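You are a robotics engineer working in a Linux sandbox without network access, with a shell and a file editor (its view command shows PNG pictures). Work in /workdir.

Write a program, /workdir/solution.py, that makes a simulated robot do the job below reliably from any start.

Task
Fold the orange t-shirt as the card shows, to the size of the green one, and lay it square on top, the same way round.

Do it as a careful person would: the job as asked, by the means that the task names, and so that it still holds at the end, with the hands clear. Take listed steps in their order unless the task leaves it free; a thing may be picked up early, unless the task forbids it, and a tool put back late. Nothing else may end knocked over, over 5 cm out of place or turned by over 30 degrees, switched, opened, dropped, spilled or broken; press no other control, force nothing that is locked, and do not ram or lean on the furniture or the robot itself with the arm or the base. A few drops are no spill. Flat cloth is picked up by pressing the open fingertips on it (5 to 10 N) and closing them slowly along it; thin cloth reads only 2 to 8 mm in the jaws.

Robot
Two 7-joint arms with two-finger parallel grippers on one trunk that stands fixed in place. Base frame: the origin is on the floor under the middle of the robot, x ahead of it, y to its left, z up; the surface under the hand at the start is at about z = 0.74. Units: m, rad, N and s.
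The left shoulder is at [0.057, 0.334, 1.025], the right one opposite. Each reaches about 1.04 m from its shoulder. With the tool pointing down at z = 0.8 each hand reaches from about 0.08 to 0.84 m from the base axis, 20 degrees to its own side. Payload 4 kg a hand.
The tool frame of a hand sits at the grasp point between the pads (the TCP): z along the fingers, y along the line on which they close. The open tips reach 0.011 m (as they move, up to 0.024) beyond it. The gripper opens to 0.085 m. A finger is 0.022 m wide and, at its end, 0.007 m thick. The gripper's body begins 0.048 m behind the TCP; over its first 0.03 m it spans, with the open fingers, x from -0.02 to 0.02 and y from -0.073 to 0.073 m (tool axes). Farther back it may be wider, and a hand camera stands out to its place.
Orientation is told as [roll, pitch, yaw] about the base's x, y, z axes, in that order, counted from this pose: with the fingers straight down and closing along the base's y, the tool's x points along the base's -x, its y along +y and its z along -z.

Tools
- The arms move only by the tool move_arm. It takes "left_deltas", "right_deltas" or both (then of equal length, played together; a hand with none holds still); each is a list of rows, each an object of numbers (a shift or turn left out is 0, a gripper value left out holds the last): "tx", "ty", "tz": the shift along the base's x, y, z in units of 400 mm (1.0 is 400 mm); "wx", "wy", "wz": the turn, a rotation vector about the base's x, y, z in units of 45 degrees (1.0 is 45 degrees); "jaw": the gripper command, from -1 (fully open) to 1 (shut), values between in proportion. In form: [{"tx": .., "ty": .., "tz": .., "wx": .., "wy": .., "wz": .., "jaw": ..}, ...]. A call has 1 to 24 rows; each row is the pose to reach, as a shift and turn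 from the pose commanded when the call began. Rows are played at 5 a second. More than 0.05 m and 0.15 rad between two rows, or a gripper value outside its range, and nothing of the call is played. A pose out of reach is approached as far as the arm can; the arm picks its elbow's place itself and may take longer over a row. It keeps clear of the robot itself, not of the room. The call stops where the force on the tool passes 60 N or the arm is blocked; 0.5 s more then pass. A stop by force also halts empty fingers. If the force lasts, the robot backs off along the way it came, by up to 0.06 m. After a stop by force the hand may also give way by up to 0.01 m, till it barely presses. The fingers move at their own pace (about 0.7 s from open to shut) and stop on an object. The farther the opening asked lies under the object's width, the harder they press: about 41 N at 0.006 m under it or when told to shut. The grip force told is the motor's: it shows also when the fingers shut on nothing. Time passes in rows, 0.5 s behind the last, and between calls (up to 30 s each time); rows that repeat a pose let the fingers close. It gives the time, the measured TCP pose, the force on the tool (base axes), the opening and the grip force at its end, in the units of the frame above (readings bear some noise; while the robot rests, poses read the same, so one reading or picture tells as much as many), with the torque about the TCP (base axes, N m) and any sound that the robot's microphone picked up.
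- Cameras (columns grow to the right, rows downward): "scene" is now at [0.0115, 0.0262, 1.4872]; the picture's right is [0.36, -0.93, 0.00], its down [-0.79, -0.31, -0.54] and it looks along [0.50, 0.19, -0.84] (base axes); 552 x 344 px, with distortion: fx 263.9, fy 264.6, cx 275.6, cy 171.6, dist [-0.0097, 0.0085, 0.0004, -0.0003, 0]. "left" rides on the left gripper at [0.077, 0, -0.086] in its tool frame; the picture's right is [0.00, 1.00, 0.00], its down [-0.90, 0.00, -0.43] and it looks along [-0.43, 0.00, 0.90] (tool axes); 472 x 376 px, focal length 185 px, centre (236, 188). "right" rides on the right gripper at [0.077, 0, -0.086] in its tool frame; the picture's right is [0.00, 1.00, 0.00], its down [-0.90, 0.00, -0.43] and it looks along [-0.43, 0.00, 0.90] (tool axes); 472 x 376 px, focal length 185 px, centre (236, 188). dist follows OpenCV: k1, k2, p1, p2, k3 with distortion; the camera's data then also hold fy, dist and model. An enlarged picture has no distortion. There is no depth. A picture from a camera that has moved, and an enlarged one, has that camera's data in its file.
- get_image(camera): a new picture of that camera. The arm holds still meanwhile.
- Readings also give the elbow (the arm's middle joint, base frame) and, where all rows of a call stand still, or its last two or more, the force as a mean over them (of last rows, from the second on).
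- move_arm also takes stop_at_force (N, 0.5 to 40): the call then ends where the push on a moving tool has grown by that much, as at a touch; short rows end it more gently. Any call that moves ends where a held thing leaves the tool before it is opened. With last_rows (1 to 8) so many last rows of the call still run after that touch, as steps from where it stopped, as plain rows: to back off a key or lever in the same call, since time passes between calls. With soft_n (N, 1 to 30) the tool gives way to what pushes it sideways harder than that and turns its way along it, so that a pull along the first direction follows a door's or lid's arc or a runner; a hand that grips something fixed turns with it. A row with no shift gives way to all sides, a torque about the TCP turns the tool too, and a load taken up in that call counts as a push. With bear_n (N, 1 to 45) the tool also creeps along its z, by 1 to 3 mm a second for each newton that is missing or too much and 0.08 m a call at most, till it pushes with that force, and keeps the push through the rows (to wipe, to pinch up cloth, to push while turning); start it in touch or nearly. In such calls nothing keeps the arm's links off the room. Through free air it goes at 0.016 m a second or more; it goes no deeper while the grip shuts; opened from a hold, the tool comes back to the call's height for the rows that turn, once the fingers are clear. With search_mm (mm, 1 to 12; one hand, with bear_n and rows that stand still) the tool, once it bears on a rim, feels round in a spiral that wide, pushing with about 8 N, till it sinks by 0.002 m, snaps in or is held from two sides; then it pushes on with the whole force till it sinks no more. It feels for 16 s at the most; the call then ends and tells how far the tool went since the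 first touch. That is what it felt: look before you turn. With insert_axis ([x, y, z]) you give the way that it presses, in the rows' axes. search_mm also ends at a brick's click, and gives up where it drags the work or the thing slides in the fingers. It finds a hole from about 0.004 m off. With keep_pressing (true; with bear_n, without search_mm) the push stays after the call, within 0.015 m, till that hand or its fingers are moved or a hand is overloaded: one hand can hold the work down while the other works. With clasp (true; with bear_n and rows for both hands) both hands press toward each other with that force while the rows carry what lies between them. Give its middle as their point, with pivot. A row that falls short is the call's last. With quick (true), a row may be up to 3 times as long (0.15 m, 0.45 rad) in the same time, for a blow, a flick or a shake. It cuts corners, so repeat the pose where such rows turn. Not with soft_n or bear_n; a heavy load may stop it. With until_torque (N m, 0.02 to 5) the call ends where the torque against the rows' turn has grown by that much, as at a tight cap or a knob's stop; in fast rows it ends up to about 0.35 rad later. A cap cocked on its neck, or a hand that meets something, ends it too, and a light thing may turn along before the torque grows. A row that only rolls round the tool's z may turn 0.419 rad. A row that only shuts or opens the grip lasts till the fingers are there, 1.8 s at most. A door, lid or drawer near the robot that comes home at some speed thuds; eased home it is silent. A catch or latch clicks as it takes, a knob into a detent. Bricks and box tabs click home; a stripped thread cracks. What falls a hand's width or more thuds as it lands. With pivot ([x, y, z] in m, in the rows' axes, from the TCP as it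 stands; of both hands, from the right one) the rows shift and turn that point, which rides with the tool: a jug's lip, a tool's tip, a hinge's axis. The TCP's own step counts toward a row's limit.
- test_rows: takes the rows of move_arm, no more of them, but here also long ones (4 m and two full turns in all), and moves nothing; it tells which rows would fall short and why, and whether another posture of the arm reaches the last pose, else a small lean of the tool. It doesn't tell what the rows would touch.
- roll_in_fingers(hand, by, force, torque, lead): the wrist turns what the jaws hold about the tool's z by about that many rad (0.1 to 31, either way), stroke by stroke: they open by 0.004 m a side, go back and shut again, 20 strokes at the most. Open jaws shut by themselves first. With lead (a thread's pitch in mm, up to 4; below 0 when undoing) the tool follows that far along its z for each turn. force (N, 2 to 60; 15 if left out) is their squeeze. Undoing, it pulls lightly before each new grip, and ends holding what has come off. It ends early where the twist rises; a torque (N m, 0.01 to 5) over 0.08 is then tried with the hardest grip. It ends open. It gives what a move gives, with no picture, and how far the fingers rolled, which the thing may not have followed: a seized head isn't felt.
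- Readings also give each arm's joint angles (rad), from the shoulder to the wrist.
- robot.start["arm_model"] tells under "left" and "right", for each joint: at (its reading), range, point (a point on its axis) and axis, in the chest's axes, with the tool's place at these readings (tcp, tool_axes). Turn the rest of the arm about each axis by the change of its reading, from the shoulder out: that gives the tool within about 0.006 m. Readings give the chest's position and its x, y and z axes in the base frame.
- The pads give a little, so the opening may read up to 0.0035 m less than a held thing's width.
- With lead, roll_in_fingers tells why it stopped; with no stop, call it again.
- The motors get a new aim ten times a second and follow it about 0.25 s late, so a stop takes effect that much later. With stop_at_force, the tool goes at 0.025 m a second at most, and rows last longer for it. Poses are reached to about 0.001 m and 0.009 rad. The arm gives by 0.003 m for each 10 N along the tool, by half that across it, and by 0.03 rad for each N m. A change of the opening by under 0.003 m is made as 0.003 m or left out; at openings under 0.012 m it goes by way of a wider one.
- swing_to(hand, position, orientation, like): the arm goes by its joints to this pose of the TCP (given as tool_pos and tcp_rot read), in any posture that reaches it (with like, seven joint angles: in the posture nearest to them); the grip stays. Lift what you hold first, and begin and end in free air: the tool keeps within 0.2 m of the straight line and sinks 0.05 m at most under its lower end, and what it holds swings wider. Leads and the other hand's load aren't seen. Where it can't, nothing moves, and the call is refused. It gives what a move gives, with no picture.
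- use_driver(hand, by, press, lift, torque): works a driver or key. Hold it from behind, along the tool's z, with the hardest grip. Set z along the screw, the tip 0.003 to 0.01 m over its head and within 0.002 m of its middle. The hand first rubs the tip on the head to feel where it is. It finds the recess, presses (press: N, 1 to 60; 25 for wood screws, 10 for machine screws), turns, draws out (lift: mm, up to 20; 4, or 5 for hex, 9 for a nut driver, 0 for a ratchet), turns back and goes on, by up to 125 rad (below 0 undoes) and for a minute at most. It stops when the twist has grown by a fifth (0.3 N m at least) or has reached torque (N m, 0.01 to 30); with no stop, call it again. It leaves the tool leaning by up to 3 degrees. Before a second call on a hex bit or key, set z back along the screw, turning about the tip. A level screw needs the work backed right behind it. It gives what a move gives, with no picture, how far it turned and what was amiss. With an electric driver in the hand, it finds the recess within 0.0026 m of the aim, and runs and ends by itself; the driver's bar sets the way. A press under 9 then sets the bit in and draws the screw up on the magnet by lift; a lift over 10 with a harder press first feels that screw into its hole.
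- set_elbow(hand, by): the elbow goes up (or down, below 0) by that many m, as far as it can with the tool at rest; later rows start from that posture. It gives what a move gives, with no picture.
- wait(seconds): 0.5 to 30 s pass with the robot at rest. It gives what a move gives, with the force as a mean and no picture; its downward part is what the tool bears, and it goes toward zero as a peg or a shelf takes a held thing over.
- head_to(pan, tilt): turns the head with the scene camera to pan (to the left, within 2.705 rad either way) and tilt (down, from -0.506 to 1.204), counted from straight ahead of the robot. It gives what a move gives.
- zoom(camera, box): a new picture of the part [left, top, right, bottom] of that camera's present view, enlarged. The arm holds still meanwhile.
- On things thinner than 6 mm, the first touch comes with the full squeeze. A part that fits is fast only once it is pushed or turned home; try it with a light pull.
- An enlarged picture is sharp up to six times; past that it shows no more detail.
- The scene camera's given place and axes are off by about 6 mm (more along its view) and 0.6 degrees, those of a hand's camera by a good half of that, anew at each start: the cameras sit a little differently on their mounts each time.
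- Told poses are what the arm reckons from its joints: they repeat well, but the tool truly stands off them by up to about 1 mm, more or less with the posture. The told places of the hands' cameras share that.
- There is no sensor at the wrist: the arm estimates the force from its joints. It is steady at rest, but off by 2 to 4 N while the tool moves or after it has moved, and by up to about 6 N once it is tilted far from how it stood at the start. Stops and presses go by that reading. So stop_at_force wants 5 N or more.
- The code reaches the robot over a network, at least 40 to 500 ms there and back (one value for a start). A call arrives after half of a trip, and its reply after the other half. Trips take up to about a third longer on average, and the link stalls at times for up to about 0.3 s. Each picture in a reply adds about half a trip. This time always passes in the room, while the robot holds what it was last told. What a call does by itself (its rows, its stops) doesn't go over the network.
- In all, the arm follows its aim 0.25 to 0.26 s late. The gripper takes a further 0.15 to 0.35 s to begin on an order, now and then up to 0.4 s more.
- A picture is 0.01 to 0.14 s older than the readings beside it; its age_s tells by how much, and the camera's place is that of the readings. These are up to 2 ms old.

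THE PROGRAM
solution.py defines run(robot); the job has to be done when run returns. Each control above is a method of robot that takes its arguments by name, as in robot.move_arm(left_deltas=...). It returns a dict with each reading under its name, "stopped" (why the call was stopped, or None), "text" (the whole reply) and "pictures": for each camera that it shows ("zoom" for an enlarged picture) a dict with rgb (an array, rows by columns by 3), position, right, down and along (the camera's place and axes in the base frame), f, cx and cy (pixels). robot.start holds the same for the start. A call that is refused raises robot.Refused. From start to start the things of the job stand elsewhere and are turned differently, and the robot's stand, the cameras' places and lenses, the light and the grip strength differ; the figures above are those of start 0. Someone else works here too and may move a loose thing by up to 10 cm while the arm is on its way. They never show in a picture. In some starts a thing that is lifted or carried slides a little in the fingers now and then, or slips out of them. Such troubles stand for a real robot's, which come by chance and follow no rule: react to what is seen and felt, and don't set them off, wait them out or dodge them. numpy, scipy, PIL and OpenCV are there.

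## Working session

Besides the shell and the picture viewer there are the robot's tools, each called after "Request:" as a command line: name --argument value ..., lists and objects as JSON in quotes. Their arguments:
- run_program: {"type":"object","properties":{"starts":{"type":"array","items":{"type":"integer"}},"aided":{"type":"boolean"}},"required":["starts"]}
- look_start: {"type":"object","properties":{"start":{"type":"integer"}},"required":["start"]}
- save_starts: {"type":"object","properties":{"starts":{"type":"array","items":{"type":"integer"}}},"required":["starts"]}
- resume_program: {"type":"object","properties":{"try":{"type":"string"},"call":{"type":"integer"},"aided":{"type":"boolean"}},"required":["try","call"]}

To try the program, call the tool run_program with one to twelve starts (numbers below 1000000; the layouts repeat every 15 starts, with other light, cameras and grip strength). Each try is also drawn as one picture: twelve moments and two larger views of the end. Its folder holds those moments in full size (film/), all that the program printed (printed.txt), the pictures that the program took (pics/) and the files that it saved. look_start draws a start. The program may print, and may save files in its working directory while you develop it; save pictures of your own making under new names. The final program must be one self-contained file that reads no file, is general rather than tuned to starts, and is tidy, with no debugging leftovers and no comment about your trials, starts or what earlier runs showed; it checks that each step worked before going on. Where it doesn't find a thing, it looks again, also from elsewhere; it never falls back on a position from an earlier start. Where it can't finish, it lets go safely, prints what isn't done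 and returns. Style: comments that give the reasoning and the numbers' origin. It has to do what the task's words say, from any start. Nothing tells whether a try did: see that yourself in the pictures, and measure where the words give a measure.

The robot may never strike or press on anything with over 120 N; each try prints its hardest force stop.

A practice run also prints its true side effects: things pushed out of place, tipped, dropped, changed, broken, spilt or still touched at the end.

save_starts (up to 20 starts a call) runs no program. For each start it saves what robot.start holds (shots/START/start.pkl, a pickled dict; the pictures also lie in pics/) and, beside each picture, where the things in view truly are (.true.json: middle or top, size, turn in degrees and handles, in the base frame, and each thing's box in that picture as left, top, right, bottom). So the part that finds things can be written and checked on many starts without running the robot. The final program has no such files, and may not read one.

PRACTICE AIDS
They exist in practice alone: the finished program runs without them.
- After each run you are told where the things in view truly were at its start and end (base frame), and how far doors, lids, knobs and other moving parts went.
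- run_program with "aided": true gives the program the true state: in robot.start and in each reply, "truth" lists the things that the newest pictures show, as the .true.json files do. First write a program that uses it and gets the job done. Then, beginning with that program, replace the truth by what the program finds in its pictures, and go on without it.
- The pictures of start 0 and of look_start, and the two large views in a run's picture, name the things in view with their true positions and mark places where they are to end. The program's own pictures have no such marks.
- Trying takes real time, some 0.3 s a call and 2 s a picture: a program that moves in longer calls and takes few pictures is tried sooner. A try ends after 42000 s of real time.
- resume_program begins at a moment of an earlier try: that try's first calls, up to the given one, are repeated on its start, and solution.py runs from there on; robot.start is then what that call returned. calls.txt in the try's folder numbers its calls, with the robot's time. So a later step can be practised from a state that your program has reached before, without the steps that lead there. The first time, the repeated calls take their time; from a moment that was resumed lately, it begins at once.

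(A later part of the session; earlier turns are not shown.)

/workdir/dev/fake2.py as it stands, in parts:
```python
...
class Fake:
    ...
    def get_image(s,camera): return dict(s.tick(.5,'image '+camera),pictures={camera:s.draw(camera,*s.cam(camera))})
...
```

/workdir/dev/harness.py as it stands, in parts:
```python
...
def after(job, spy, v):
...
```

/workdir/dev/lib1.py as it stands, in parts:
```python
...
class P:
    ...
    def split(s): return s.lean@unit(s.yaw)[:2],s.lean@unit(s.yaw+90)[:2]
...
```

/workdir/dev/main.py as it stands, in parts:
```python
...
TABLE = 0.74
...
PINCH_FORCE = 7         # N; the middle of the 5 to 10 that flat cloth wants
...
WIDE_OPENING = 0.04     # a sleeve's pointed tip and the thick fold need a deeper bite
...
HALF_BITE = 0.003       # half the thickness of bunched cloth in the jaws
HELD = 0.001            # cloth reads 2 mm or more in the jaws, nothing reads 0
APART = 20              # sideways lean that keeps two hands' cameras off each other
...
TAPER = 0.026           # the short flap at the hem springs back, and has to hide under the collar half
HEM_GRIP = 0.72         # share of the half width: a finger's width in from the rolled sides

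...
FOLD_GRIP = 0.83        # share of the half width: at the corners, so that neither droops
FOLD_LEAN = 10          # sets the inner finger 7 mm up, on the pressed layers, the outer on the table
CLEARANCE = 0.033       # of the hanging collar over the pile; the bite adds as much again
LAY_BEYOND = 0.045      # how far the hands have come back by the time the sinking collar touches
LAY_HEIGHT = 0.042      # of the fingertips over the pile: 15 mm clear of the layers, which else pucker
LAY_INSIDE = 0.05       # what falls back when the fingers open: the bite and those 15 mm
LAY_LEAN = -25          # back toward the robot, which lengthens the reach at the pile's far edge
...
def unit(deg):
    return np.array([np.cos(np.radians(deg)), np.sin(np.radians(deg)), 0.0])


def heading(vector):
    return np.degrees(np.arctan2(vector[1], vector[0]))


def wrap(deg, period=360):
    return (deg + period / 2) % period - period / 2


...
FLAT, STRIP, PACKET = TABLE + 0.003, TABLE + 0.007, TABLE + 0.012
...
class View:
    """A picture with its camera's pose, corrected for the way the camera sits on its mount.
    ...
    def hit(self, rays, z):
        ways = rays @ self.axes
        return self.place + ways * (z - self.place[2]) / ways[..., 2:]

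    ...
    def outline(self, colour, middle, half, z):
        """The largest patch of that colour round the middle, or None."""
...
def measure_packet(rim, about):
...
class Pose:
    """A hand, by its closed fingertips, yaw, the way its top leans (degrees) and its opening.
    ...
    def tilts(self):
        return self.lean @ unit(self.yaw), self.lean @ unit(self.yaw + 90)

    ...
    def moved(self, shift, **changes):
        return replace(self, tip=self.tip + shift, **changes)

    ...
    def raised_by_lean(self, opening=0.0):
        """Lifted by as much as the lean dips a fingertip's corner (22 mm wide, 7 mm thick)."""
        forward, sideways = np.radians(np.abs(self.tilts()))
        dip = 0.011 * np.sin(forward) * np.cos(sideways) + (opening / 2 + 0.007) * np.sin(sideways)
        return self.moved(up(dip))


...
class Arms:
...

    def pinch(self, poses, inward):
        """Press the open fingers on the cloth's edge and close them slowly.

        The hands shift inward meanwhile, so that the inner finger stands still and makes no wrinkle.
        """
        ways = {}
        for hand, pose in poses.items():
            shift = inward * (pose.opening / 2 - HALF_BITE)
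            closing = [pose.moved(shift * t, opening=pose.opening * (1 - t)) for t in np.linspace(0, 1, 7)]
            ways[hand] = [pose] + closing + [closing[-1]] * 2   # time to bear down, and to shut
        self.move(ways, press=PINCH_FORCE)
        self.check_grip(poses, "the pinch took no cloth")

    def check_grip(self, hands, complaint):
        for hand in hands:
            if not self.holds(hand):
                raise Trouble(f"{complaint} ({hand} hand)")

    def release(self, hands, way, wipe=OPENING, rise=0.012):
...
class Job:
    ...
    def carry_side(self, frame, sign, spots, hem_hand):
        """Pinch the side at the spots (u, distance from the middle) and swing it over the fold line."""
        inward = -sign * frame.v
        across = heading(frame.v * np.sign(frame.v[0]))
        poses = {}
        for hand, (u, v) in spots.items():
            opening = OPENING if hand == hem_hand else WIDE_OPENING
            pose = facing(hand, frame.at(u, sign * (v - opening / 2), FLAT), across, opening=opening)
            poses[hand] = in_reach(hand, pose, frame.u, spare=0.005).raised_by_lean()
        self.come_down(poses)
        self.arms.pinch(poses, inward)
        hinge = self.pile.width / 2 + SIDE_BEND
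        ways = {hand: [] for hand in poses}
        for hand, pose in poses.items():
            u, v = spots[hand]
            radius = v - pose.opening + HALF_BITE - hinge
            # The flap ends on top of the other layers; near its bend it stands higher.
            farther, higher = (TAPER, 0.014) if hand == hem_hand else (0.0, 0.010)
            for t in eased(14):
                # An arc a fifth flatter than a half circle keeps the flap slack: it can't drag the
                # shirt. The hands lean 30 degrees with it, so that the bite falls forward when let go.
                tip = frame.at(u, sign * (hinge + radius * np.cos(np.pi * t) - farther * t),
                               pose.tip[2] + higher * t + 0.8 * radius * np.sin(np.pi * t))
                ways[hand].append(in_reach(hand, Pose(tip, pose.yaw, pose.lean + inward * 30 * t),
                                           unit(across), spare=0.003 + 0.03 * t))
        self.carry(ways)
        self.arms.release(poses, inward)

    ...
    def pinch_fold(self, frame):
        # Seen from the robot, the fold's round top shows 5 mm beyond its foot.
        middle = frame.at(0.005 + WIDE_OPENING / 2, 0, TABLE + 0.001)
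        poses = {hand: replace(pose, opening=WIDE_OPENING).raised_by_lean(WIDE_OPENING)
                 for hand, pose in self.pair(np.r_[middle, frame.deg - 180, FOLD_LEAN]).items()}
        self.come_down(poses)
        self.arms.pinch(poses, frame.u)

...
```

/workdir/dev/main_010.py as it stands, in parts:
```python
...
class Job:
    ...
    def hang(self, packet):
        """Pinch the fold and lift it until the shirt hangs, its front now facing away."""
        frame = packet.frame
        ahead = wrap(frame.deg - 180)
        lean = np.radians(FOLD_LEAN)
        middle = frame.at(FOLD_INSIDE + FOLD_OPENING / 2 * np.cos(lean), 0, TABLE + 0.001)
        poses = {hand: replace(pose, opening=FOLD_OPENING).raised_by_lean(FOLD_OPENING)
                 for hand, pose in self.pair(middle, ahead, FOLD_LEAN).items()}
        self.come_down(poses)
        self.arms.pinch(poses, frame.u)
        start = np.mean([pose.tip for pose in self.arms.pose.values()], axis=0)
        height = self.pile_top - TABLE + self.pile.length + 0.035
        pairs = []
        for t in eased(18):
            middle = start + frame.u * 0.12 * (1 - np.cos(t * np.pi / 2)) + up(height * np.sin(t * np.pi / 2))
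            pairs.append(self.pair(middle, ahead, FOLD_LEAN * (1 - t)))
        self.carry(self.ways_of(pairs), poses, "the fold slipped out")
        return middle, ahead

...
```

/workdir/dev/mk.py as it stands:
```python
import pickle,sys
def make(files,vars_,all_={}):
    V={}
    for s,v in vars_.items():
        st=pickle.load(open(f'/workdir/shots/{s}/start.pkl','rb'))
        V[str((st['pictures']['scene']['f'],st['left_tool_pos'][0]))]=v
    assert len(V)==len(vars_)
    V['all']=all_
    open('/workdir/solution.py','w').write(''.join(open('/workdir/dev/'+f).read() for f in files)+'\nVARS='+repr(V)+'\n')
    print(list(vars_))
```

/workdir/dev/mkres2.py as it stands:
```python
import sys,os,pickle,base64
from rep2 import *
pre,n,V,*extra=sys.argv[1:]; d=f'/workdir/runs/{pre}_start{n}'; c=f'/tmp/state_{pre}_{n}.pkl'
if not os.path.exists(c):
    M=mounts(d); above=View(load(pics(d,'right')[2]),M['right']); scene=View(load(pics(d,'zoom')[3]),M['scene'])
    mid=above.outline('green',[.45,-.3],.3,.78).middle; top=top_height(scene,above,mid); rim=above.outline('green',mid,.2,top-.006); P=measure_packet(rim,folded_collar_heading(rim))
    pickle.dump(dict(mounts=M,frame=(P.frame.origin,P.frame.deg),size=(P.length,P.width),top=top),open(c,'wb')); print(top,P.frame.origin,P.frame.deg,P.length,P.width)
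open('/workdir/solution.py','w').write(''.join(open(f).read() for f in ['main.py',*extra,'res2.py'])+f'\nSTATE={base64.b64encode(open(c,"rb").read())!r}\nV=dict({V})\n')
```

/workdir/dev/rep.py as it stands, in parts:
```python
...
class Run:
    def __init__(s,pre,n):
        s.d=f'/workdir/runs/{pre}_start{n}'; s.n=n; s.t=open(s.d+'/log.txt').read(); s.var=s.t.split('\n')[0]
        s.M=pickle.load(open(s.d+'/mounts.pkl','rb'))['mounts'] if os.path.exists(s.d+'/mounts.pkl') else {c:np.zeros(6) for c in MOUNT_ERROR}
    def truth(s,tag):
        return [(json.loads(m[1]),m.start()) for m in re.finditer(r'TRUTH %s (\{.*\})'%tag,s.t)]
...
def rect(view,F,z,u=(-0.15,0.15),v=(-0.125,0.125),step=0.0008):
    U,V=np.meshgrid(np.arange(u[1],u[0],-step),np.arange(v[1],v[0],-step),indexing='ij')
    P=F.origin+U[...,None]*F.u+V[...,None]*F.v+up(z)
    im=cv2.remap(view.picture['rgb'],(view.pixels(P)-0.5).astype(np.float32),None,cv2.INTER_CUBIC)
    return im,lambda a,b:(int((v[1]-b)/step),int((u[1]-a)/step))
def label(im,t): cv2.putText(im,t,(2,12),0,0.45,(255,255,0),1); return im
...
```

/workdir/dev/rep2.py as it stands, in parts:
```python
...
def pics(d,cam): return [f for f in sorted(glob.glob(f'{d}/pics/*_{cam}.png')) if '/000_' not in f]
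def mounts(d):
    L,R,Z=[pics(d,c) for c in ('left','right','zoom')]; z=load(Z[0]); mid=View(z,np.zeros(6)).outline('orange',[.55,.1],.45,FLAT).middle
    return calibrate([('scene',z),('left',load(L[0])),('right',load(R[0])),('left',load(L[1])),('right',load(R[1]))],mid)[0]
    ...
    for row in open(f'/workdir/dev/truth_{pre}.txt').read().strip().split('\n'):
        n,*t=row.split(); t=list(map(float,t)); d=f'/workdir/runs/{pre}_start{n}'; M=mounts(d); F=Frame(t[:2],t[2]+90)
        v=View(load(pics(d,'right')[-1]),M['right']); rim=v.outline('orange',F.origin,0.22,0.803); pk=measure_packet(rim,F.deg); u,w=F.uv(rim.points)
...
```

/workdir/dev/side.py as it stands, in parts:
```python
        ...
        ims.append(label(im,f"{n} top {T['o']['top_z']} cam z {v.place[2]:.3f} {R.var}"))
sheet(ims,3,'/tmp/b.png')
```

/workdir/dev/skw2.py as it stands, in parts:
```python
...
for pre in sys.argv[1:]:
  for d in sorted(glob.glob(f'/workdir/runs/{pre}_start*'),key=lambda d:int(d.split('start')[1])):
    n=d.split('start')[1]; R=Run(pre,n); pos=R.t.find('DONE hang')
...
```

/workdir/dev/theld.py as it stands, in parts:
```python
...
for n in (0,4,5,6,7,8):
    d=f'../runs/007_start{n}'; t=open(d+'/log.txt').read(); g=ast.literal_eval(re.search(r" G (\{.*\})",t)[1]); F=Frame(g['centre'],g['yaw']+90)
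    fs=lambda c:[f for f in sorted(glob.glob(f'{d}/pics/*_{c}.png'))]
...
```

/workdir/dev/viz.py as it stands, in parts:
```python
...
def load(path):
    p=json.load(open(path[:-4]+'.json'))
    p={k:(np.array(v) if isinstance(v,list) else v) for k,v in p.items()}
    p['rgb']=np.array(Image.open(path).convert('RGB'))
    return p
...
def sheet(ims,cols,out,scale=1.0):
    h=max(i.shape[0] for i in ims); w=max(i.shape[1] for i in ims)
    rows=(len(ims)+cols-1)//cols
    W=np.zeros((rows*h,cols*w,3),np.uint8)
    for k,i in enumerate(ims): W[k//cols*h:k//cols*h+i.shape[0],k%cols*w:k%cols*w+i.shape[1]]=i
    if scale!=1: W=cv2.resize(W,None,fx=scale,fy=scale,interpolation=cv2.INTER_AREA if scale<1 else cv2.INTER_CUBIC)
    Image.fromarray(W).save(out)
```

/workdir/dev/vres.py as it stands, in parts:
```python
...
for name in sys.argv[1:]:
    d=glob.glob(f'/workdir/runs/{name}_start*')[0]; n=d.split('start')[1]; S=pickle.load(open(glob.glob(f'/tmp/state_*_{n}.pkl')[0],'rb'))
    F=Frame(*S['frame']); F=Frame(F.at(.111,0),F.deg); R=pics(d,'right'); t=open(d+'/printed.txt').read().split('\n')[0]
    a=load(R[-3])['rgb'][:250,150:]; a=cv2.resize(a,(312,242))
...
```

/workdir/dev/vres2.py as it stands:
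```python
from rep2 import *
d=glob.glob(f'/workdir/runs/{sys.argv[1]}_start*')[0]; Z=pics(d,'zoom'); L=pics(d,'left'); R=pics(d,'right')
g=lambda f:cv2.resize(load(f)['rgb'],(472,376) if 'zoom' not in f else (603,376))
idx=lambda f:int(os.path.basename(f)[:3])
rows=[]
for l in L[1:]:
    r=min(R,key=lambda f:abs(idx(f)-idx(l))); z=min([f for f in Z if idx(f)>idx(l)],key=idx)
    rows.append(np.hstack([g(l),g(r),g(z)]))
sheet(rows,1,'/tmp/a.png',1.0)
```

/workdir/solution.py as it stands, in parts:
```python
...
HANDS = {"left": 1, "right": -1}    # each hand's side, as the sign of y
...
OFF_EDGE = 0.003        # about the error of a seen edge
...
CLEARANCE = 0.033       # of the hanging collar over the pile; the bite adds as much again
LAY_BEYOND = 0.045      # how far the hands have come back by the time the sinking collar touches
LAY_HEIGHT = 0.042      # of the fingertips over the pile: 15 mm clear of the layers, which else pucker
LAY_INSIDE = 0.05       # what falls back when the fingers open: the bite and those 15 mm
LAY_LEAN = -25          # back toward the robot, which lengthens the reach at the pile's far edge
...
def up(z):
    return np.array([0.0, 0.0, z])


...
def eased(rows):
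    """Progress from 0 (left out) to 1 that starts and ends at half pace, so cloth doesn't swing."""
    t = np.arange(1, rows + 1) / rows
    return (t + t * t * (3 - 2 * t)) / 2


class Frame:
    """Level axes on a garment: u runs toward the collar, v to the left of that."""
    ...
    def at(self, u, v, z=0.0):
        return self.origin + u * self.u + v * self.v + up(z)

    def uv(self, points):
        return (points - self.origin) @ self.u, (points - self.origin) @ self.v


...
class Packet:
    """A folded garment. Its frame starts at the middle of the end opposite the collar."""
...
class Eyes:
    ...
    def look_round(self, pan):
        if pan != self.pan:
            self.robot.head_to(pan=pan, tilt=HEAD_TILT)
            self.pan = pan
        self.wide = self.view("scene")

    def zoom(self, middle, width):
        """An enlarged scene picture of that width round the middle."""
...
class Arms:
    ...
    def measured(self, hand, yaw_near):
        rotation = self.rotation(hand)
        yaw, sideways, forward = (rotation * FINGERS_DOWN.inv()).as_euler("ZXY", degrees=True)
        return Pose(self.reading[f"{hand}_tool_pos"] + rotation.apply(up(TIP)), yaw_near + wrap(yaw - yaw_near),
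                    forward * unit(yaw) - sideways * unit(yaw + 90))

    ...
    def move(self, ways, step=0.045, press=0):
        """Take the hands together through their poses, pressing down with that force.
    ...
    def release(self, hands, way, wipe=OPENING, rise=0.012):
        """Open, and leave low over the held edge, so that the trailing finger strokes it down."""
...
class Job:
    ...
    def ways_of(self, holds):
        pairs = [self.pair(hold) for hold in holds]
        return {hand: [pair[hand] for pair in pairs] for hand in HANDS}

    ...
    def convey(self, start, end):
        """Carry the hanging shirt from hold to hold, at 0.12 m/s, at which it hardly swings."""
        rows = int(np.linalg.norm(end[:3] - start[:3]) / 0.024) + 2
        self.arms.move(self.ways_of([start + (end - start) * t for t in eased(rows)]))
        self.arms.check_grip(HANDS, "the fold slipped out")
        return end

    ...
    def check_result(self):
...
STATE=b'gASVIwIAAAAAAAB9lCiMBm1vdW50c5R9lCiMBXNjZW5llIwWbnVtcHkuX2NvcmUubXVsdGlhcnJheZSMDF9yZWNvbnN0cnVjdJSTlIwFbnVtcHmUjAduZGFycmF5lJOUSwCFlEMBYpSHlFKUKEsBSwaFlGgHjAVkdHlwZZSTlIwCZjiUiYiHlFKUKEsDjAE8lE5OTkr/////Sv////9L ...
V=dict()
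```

```bash
cd /workdir/dev; cat > res3.py <<'E'

# ======================= resume harness: from hanging over the pile =======================
import pickle as _p, base64 as _b, json as _j
def mm(x): return np.round(np.array(x) * 1e3).astype(int).tolist()
def laying_down(self, turn):
    line = Frame(self.pile.frame.at(V.get('inside', LAY_INSIDE), 0), self.pile.frame.deg + turn)
    draw = V.get('draw', 0); el = V.get('lean', 0); l0 = V.get('lean0', LAY_LEAN)
    run = self.pile.length + V.get('beyond', LAY_BEYOND) - LAY_INSIDE
    high, low = self.pile_top + self.pile.length + CLEARANCE, self.pile_top + V.get('h', LAY_HEIGHT)
    ready = high - V.get('sink', 0.04)
    holds = [np.r_[line.at(run + draw, 0, high + (ready - high) * t), line.deg, l0] for t in (0, *eased(4))]
    for t in eased(18):
        bow = V.get('bow', 0.3) * t * (1 - t)
        holds.append(np.r_[line.at(draw + run * (1 - t - bow), 0, low + (ready - low) * (1 - t + bow)), line.deg, l0 * (1 - t) + el * t])
    if draw: holds += [np.r_[line.at(draw * (1 - t), 0, low), line.deg, el] for t in eased(4)]
    return holds
def run(robot):
    G = globals(); G.update({k: x for k, x in V.items() if k.isupper()}); print(V)
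    job = Job(robot); S = _p.loads(_b.b64decode(STATE)); A = job.arms; E = job.eyes
    E.mounts = S['mounts']; job.pile = Packet(Frame(*S['frame']), *S['size'], 0); job.pile_top = S['top']
    A.pose = {h: A.measured(h, 90 * s) for h, s in HANDS.items()}
    E.pan = 0.0; E.look_round(0.0); P = job.pile; F = Frame(P.frame.at(P.length / 2, 0), P.frame.deg)
    f = lambda Q: mm(np.r_[np.array(F.uv(np.array(Q))), Q[2] - job.pile_top])
    def shot(tag, pics=True):
        mid = np.mean([p.tip for p in A.pose.values()], 0)
        if pics: robot.get_image(camera='left')
        r = robot.get_image(camera='right'); o = next((t for t in r['truth'] if t['name'].startswith('orange')), None)
        if o: print(tag, 'hands', f(mid), 'neck', f(o['neck']), 'hem', *map(f, o['own_corners'][:2]), 'slv', *map(f, o['own_corners'][2:]), 'top', o['top_z'])
        if pics: E.zoom(np.r_[(mid[:2] + F.origin[:2]) / 2, (mid[2] + job.pile_top) / 2], 0.55)
    hold = np.r_[np.mean([p.tip for p in A.pose.values()], 0), P.frame.deg, LAY_LEAN]
    if 'before' in V: hold = G[V['before']](job, hold)
    above, *holds = laying_down(job, V.get('turn', 0))
    if np.linalg.norm(above[:3] - hold[:3]) > 0.004: job.convey(hold, above)
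    last = 0
    for k in V.get('stops', []):
        if k > last: A.move(job.ways_of(holds[last:k]))
        last = k; shot(k)
    A.move(job.ways_of(holds[last:])); shot('laid')
    A.release(HANDS, -P.frame.u, wipe=V.get('wipe', LAY_INSIDE + OFF_EDGE), rise=V.get('rise', -0.008))
    try: job.check_result()
    except Trouble as e: print(e)
    shot('end', False); E.zoom(F.origin + up(0.8), 0.4)
E
sed -e "s/'res2.py'/'res3.py'/" mkres2.py > mkres3.py; python mkres3.py 019 31512 "stops=[0,8,11,15]"; python -m py_compile ../solution.py
```

```text
(no output)
```

Request:
resume_program --try "019_start31512" --call 85 --aided true

```text
start 31512: the program ran to its end; ended at 219 s after 27 calls; force stops 0; side effects: none; picture: runs/024_start31512/film.png
truly, at the start (base frame, m): orange t-shirt middle [0.53, 0.116, 0.742], its own corners (two of the hem, then the upper outer ends) [[0.711, -0.104, 0.742], [0.379, -0.126, 0.742], [0.27, 0.214, 0.743], [0.774, 0.247, 0.743]], the middle of its top edge [0.516, 0.318, 0.742], 100% lying open; folded green t-shirt middle [0.455, -0.347, 0.78], turned -82.0 degrees; folded blue t-shirt middle [0.455, -0.338, 0.759], turned -84.0 degrees; pile board middle [0.452, -0.344, 0.744], turned -83.0 degrees
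truly, at the end (base frame, m): orange t-shirt middle [0.433, -0.346, 0.804], its own corners (two of the hem, then the upper outer ends) [[0.52, -0.289, 0.798], [0.513, -0.377, 0.804], [0.487, -0.312, 0.799], [0.459, -0.375, 0.799]], the middle of its top edge [0.546, -0.31, 0.792], 28% lying open; folded green t-shirt middle [0.455, -0.347, 0.78], turned -82.0 degrees; folded blue t-shirt middle [0.455, -0.338, 0.759], turned -84.0 degrees; pile board middle [0.452, -0.344, 0.744], turned -83.0 degrees; folding card middle [0.777, -0.362, 0.873], turned -89.0 degrees
{'stops': [0, 8, 11, 15]}
0 hands [156, 0, 256] neck [169, 8, 75] hem [149, 31, 74] [149, -35, 81] slv [164, 39, 149] [158, -41, 160] top 1.066
8 hands [109, 0, 192] neck [121, 7, 9] hem [96, 29, 10] [97, -37, 17] slv [115, 34, 76] [109, -39, 93] top 1.003
11 hands [62, 0, 164] neck [119, 7, -4] hem [85, 30, 15] [87, -33, 10] slv [56, 18, 35] [58, -34, 63] top 0.975
15 hands [3, 0, 116] neck [118, 9, 0] hem [80, 32, 16] [62, -39, 14] slv [40, 22, 11] [5, -30, 14] top 0.927
laid hands [-61, 0, 42] neck [98, 22, 7] hem [74, 44, 14] [56, -40, 19] slv [38, 28, 14] [0, -31, 14] top 0.853
folded and on the pile: 0.239 x 0.194 m on a pile of 0.221 x 0.182, edges within 0.015, 0.007 sticks out
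end hands [56, 237, 220] neck [97, 20, 7] hem [74, 45, 13] [53, -41, 19] slv [38, 27, 14] [0, -31, 14] top 0.827
```

```bash
cd /workdir/dev; python vres2.py 024; cp main_019.py ../solution.py; python -c "
from PIL import Image
i=Image.open('/tmp/a.png'); i.resize((int(i.width*.85),int(i.height*.85))).save('/tmp/a.png')"
```

```text
(no output)
```

View /tmp/a.png

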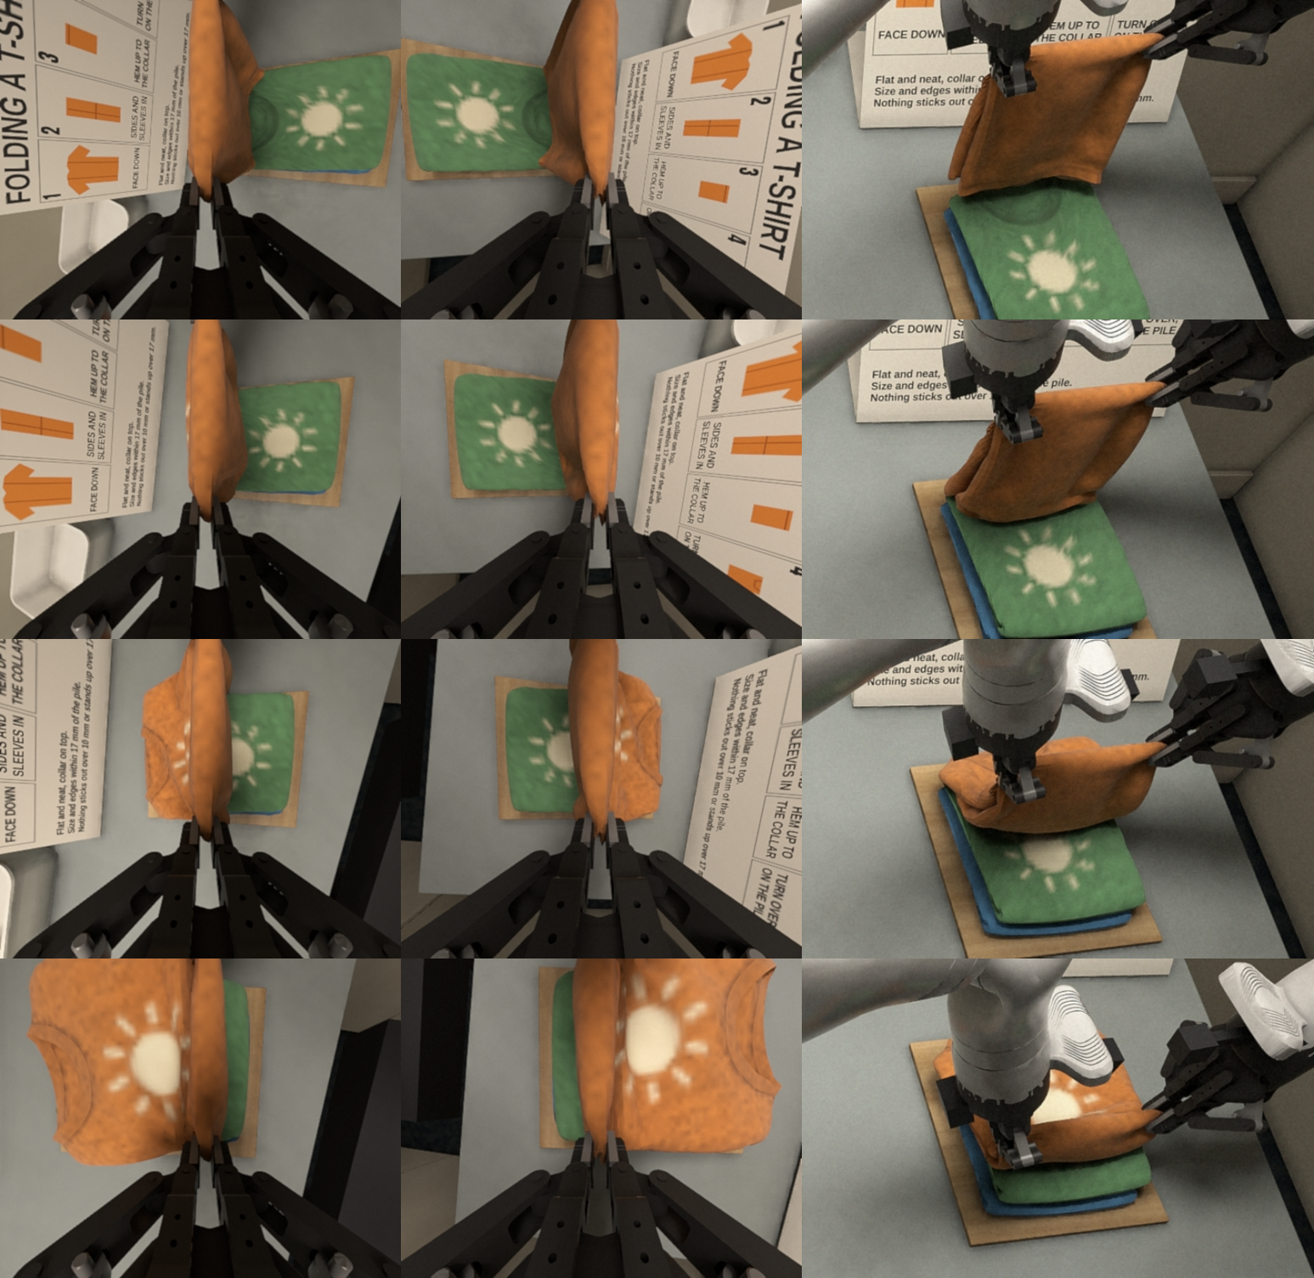

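```bash
cd /workdir/dev; python mkres3.py 019 31512 "beyond=0.022,inside=0.064,wipe=0.067"
```

```text
(no output)
```

Request:
resume_program --try "019_start31512" --call 85 --aided true

```text
start 31512: the program ran to its end; ended at 211 s after 13 calls; force stops 0; side effects: none; picture: runs/025_start31512/film.png
truly, at the start (base frame, m): orange t-shirt middle [0.53, 0.116, 0.742], its own corners (two of the hem, then the upper outer ends) [[0.711, -0.104, 0.742], [0.379, -0.126, 0.742], [0.27, 0.214, 0.743], [0.774, 0.247, 0.743]], the middle of its top edge [0.516, 0.318, 0.742], 100% lying open; folded green t-shirt middle [0.455, -0.347, 0.78], turned -82.0 degrees; folded blue t-shirt middle [0.455, -0.338, 0.759], turned -84.0 degrees; pile board middle [0.452, -0.344, 0.744], turned -83.0 degrees
truly, at the end (base frame, m): orange t-shirt middle [0.438, -0.346, 0.804], its own corners (two of the hem, then the upper outer ends) [[0.523, -0.296, 0.8], [0.526, -0.371, 0.796], [0.486, -0.298, 0.81], [0.47, -0.37, 0.797]], the middle of its top edge [0.554, -0.312, 0.792], 28% lying open; folded green t-shirt middle [0.455, -0.347, 0.78], turned -82.0 degrees; folded blue t-shirt middle [0.455, -0.338, 0.759], turned -84.0 degrees; pile board middle [0.452, -0.344, 0.744], turned -83.0 degrees; folding card middle [0.777, -0.362, 0.873], turned -89.0 degrees
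{'beyond': 0.022, 'inside': 0.064, 'wipe': 0.067}
laid hands [-47, 0, 42] neck [106, 17, 7] hem [76, 37, 16] [70, -36, 12] slv [40, 41, 25] [13, -28, 13] top 0.853
folded and on the pile: 0.239 x 0.194 m on a pile of 0.221 x 0.182, edges within 0.014, 0.007 sticks out
end hands [56, 237, 220] neck [104, 17, 7] hem [76, 37, 15] [67, -37, 11] slv [39, 41, 25] [12, -28, 12] top 0.828
```

```bash
cd /workdir/dev; cat > vres3.py <<'E'
from rep2 import *
import pickle
ims=[]
for name in sys.argv[1:]:
    d=glob.glob(f'/workdir/runs/{name}_start*')[0]; n=d.split('start')[1]; S=pickle.load(open(glob.glob(f'/tmp/state_*_{n}.pkl')[0],'rb'))
    F=Frame(*S['frame']); F=Frame(F.at(.111,0),F.deg); R=pics(d,'right'); t=open(d+'/printed.txt').read().split('\n')[0]
    a=load(R[-3])['rgb'][:250,150:]; a=cv2.resize(a,(312,242))
    v=View(load(R[-1]),S['mounts']['right']); b,px=rect(v,F,0.803,u=(-.135,.135)); cv2.rectangle(b,px(.1145,.0945),px(-.1145,-.0945),(0,255,255),1)
    u,w=F.uv(v.outline('orange',F.origin,.22,.803).points); print(name,'u',mm([u.min(),u.max()]),'v',mm([w.min(),w.max()]),'widths',mm([np.ptp(w[np.abs(u-u.min()-x)<.005]) for x in (.025,.1,.17)]))
    c=cv2.resize(load(pics(d,'zoom')[-1])['rgb'][20:320,100:452],(312,266))
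    ims.append(label(np.vstack([a,b[:,:312],c]).copy(),name+' '+t.replace("'",'').replace('0.0','.0').replace(' ','')))
sheet(ims,6,'/tmp/a.png')
E
python vres3.py 020 024 025
```

```text
020 u [-110, 119] v [-103, 104] widths [187, 200, 206]
024 u [-125, 114] v [-96, 107] widths [184, 194, 202]
025 u [-121, 118] v [-96, 107] widths [182, 191, 202]
```

View /tmp/a.png

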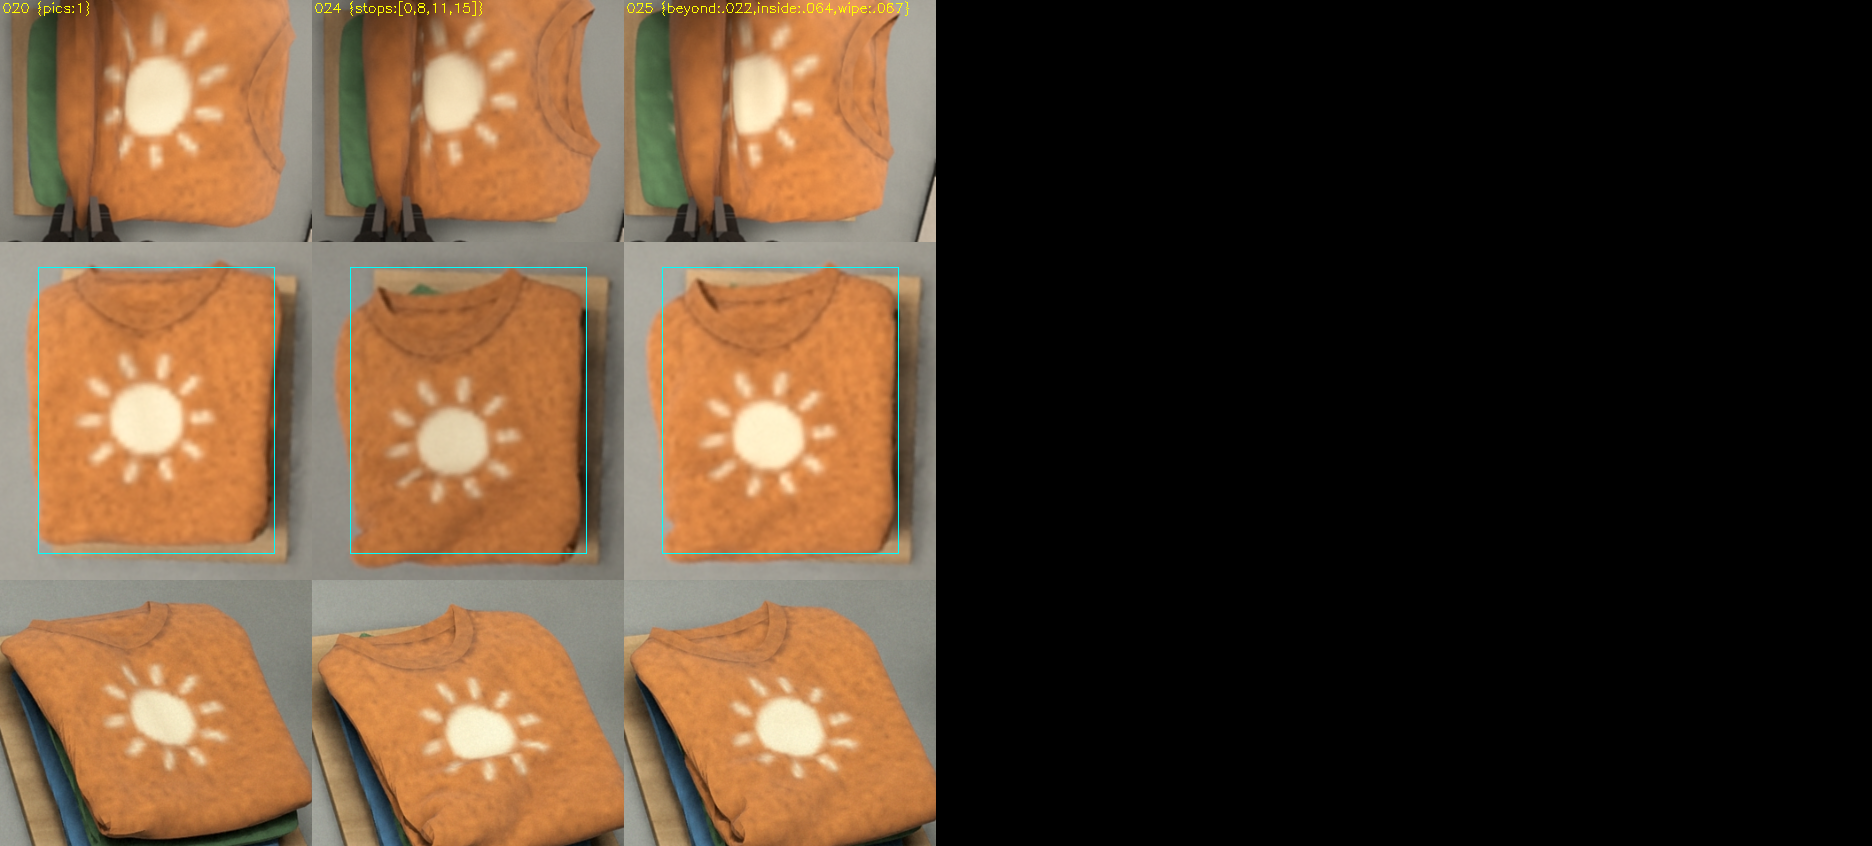

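```bash
cd /workdir/dev; python - <<'E'
s=open('main.py').read()
old=s[s.index('    def pinch(self, poses, inward):'):s.index('    def check_grip(')]
new='''    def pinch(self, poses, inward):
        """Press the open fingers on the cloth's edge and close them slowly.

        The hands shift inward meanwhile, so that the inner finger stands still and makes no wrinkle.
        The jaws start a row or more later than the arm: they are told a row ahead, and go in the
        smallest steps they make (3 mm), so that their delay hardly changes the bite.
        """
        steps = int((max(pose.opening for pose in poses.values()) - LAST_GAP) / 0.0033)
        ways = {}
        for hand, pose in poses.items():
            own = int((pose.opening - LAST_GAP) / 0.0033)
            gaps = [pose.opening] * (3 + steps - own) + list(np.linspace(pose.opening, LAST_GAP, own + 1)) + [0.0] * 4
            ways[hand] = [pose.moved(inward * ((pose.opening - max(before, 2 * HALF_BITE)) / 2), opening=gap)
                          for before, gap in zip(gaps, gaps[1:])]
        self.move(ways, press=PINCH_FORCE)
        self.check_grip(poses, "the pinch took no cloth")

'''
s=s.replace(old,new)
s=s.replace('''HELD = 0.001 ''','''LAST_GAP = 0.013        # under 12 mm the jaws make no small steps, so from here they shut in one
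HELD = 0.001 ''')
s=s.replace('''HEM_GRIP = 0.72 ''','''SLEEVE_TAPER = 0.008
HEM_GRIP = 0.72 ''')
s=s.replace("else (0.0, 0.010)","else (SLEEVE_TAPER, 0.010)")
s=s.replace('''FOLD_LEAN = 10 ''','''FOLD_OPENING = 0.044
FOLD_OFF = 0.001
FOLD_LEAN = 10 ''')
s=s.replace('''frame.at(0.005 + WIDE_OPENING / 2, 0, TABLE + 0.001)''','''frame.at(FOLD_OFF + FOLD_OPENING / 2, 0, TABLE + 0.001)''')
s=s.replace('''replace(pose, opening=WIDE_OPENING).raised_by_lean(WIDE_OPENING)''','''replace(pose, opening=FOLD_OPENING).raised_by_lean(FOLD_OPENING)''')
s=s.replace("LAY_BEYOND = 0.045 ","LAY_BEYOND = 0.033 ").replace("LAY_INSIDE = 0.05  ","LAY_INSIDE = 0.047 ")
open('main.py','w').write(s)
E
cat > h2.py <<'E'


# ======================= development harness =======================
import json as _json, traceback as _tb, pickle as _pk
LOG = open('log.txt', 'w')
def log(*a): print(*a, file=LOG, flush=True)
def mm(x): return np.round(np.array(x) * 1e3).astype(int).tolist()
class Spy:
    def __init__(s, robot): s.r = robot; s.start = robot.start; s.Refused = robot.Refused; s.truth = {}; s.n = 0
    def __getattr__(s, name):
        def call(**kw):
            r = getattr(s.r, name)(**kw); s.n += 1
            for t in r.get('truth', []): s.truth[t['name']] = t
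            return r
        return call
def _wrap(owner, name, after):
    f = getattr(owner, name)
    def g(*a, **k):
        r = f(*a, **k); after(r, *a); return r
    setattr(owner, name, g)
_run = run
def run(robot):
    G = globals(); v = VARS.get(str((robot.start['pictures']['scene']['f'], robot.start['left_tool_pos'][0])), {}); log(v)
    G.update(VARS.get('all', {})); G.update(v); spy = Spy(robot); jobs = []
    def tell(tag, j):
        A = j.arms
        log('TRUTH', tag, _json.dumps(dict(n=spy.n, o=spy.truth.get('orange t-shirt'), g=spy.truth.get('folded green t-shirt'),
            tips=[p.tip.tolist() for p in A.pose.values()], tilts=[[float(x) for x in p.tilts()] for p in A.pose.values()], w=[A.reading[h + '_grip_width'] for h in HANDS])))
    _wrap(Job, '__init__', lambda r, job, *a: jobs.append(job))
    _wrap(Job, 'look', lambda r, j, *a: tell('look', j))
    _wrap(Arms, 'pinch', lambda r, *a: tell('pinch', jobs[0]))
    _wrap(Job, 'convey', lambda r, j, *a: (j.eyes.zoom(r[:3] - up(0.11), 0.5), tell('hung', j)))
    _wrap(Job, 'skew_on_pile', lambda r, j: (log('skew %.1f' % r), tell('laid', j)))
    _wrap(Job, 'survey', lambda r, j: _pk.dump(dict(mounts=j.eyes.mounts), open('mounts.pkl', 'wb')))
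    try:
        _run(spy); j = jobs[0]; tell('end', j); j.eyes.zoom(j.pile.frame.at(j.pile.length / 2, 0, 0.8), 0.4)
    except Exception:
        log(_tb.format_exc()); print(_tb.format_exc()[-80:])
E
cat > rep3.py <<'E'
# rep3.py pre [starts]: report on aided runs made with h2.py
from rep2 import *
import re,json
pre=sys.argv[1]; ns=sys.argv[2].split(',') if len(sys.argv)>2 else sorted([d.split('start')[1] for d in glob.glob(f'/workdir/runs/{pre}_start*')],key=int); ims=[]; zs=[]
def widths(r,F,us):
    u,w=F.uv(r.points); return mm([np.ptp(w[np.abs(u-a)<.005]) for a in us])
for n in ns:
  try:
    d=f'/workdir/runs/{pre}_start{n}'; t=open(d+'/log.txt').read(); M=pickle.load(open(d+'/mounts.pkl','rb'))['mounts'] if 0 else mounts(d)
    T=[(m[1],json.loads(m[2])) for m in re.finditer(r'TRUTH (\w+) (\{.*\})',t)]; g=T[-1][1]['g']; F=Frame(g['centre'],g['yaw']+90); f=lambda P:mm(F.uv(np.array(P)))
    P=[]
    for z in pics(d,'zoom'):
        v=View(load(z),M['scene']); r=v.outline('orange',[.4,.1],.25,PACKET)
        if r is not None and r.whole and abs(v.hit(np.array([0,0,1.]),STRIP)[1]-r.middle[1])<.12 and np.ptp(r.points[:,1])<.23 and np.ptp(r.points[:,0])<.26 and abs(r.middle[0]-.38)<.04: P.append(r)
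    k=measure_packet(P[-1],180); s=f"{n:>3} {t.splitlines()[0]} packet {mm(k.length)} {widths(P[-1],k.frame,[.025,.1,.17])}"
    for tag,x in T:
        o=x['o']; tips=np.array(x['tips']); mid=tips.mean(0)
        if tag=='hung':
            G=Frame(mid,heading(tips[0]-tips[1])-90); q=lambda P:mm([G.uv(np.array(P))[1],mid[2]-P[2]])
            s+=f"\n     hung w{np.round(np.array(x['w'])*1e3,1).tolist()} neck{q(o['neck'])} hem{q(o['own_corners'][0])}{q(o['own_corners'][1])}"
        if tag=='laid': s+=f" -> laid{f(o['neck'])}"
    o=T[-1][1]['o']; v=View(load(pics(d,'right')[-1]),M['right']); rim=v.outline('orange',F.origin,0.22,0.803); pk=measure_packet(rim,F.deg); u,w=F.uv(rim.points)
    print(s+f"\n     end top {o['top_z']} neck{f(o['neck'])} u{mm([u.min(),u.max()])} v{mm([w.min(),w.max()])} box{mm([np.ptp(u),np.ptp(w)])} widths{widths(rim,pk.frame,[.025,.1,.17])} out {mm(pk.stick_out)} ang {wrap(pk.frame.deg-F.deg):.1f}")
    im,px=rect(v,F,0.803); cv2.rectangle(im,px(.1145,.0945),px(-.1145,-.0945),(0,255,255),1); ims.append(label(im,n))
    zs.append(label(cv2.resize(load(pics(d,'zoom')[-1])['rgb'][20:320,100:452],(312,266)),n))
  except Exception as e: print(n,'ERR',repr(e))
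sheet(ims,6,'/tmp/a.png'); sheet(zs,6,'/tmp/b.png')
E
diff main_019.py main.py | head -70; ls ../shots | tr '\n' ' '; python - <<'E'
import sys; sys.path.insert(0,'/workdir/dev')
from main import *
class R:
    start={f'{h}_{k}':v for h in HANDS for k,v in dict(tool_pos=np.zeros(3),tcp_rot=np.zeros(3),grip_width=.007).items()}
A=Arms(R); A.move=lambda w,press:[print(h,[(round(p.tip[0]*1e3,1),round(p.opening*1e3,1)) for p in x]) for h,x in w.items()]
A.pinch({'left':Pose(np.zeros(3),0,np.zeros(3),.044),'right':Pose(np.zeros(3),0,np.zeros(3),.03)},unit(0))
E
```

```text
42a43
> LAST_GAP = 0.013        # under 12 mm the jaws make no small steps, so from here they shut in one
50a52
> SLEEVE_TAPER = 0.008
54a57,58
> FOLD_OPENING = 0.044
> FOLD_OFF = 0.001
57c61
< LAY_BEYOND = 0.045      # how far the hands have come back by the time the sinking collar touches
---
> LAY_BEYOND = 0.033      # how far the hands have come back by the time the sinking collar touches
59c63
< LAY_INSIDE = 0.05       # what falls back when the fingers open: the bite and those 15 mm
---
> LAY_INSIDE = 0.047      # what falls back when the fingers open: the bite and those 15 mm
551a556,557
>         The jaws start a row or more later than the arm: they are told a row ahead, and go in the
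>         smallest steps they make (3 mm), so that their delay hardly changes the bite.
552a559
>         steps = int((max(pose.opening for pose in poses.values()) - LAST_GAP) / 0.0033)
555,557c562,565
<             shift = inward * (pose.opening / 2 - HALF_BITE)
<             closing = [pose.moved(shift * t, opening=pose.opening * (1 - t)) for t in np.linspace(0, 1, 7)]
<             ways[hand] = [pose] + closing + [closing[-1]] * 2   # time to bear down, and to shut
---
>             own = int((pose.opening - LAST_GAP) / 0.0033)
>             gaps = [pose.opening] * (3 + steps - own) + list(np.linspace(pose.opening, LAST_GAP, own + 1)) + [0.0] * 4
>             ways[hand] = [pose.moved(inward * ((pose.opening - max(before, 2 * HALF_BITE)) / 2), opening=gap)
>                           for before, gap in zip(gaps, gaps[1:])]
813c821
<             farther, higher = (TAPER, 0.014) if hand == hem_hand else (0.0, 0.010)
---
>             farther, higher = (TAPER, 0.014) if hand == hem_hand else (SLEEVE_TAPER, 0.010)
932,933c940,941
<         middle = frame.at(0.005 + WIDE_OPENING / 2, 0, TABLE + 0.001)
<         poses = {hand: replace(pose, opening=WIDE_OPENING).raised_by_lean(WIDE_OPENING)
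---
>         middle = frame.at(FOLD_OFF + FOLD_OPENING / 2, 0, TABLE + 0.001)
>         poses = {hand: replace(pose, opening=FOLD_OPENING).raised_by_lean(FOLD_OPENING)
0 1 10 105 11 12 120 13 135 14 15 150 165 2 3 30 4 45 5 6 60 7 75 8 9 90 left [(np.float64(0.0), 44.0), (np.float64(0.0), 44.0), (np.float64(0.0), np.float64(44.0)), (np.float64(0.0), np.float64(40.6)), (np.float64(1.7), np.float64(37.1)), (np.float64(3.4), np.float64(33.7)), (np.float64(5.2), np.float64(30.2)), (np.float64(6.9), np.float64(26.8)), (np.float64(8.6), np.float64(23.3)), (np.float64(10.3), np.float64(19.9)), (np.float64(12.1), np.float64(16.4)), (np.float64(13.8), np.float64(13.0)), (np.float64(15.5), 0.0), (np.float64(19.0), 0.0), (np.float64(19.0), 0.0), (np.float64(19.0), 0.0)]
right [(np.float64(0.0), 30.0), (np.float64(0.0), 30.0), (np.float64(0.0), 30.0), (np.float64(0.0), 30.0), (np.float64(0.0), 30.0), (np.float64(0.0), 30.0), (np.float64(0.0), np.float64(30.0)), (np.float64(0.0), np.float64(26.6)), (np.float64(1.7), np.float64(23.2)), (np.float64(3.4), np.float64(19.8)), (np.float64(5.1), np.float64(16.4)), (np.float64(6.8), np.float64(13.0)), (np.float64(8.5), 0.0), (np.float64(12.0), 0.0), (np.float64(12.0), 0.0), (np.float64(12.0), 0.0)]
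```

```bash
cd /workdir/dev; python -c "
from mk import make
make(['main.py','h2.py'],{})"; python -m py_compile ../solution.py
```

```text
[]
```

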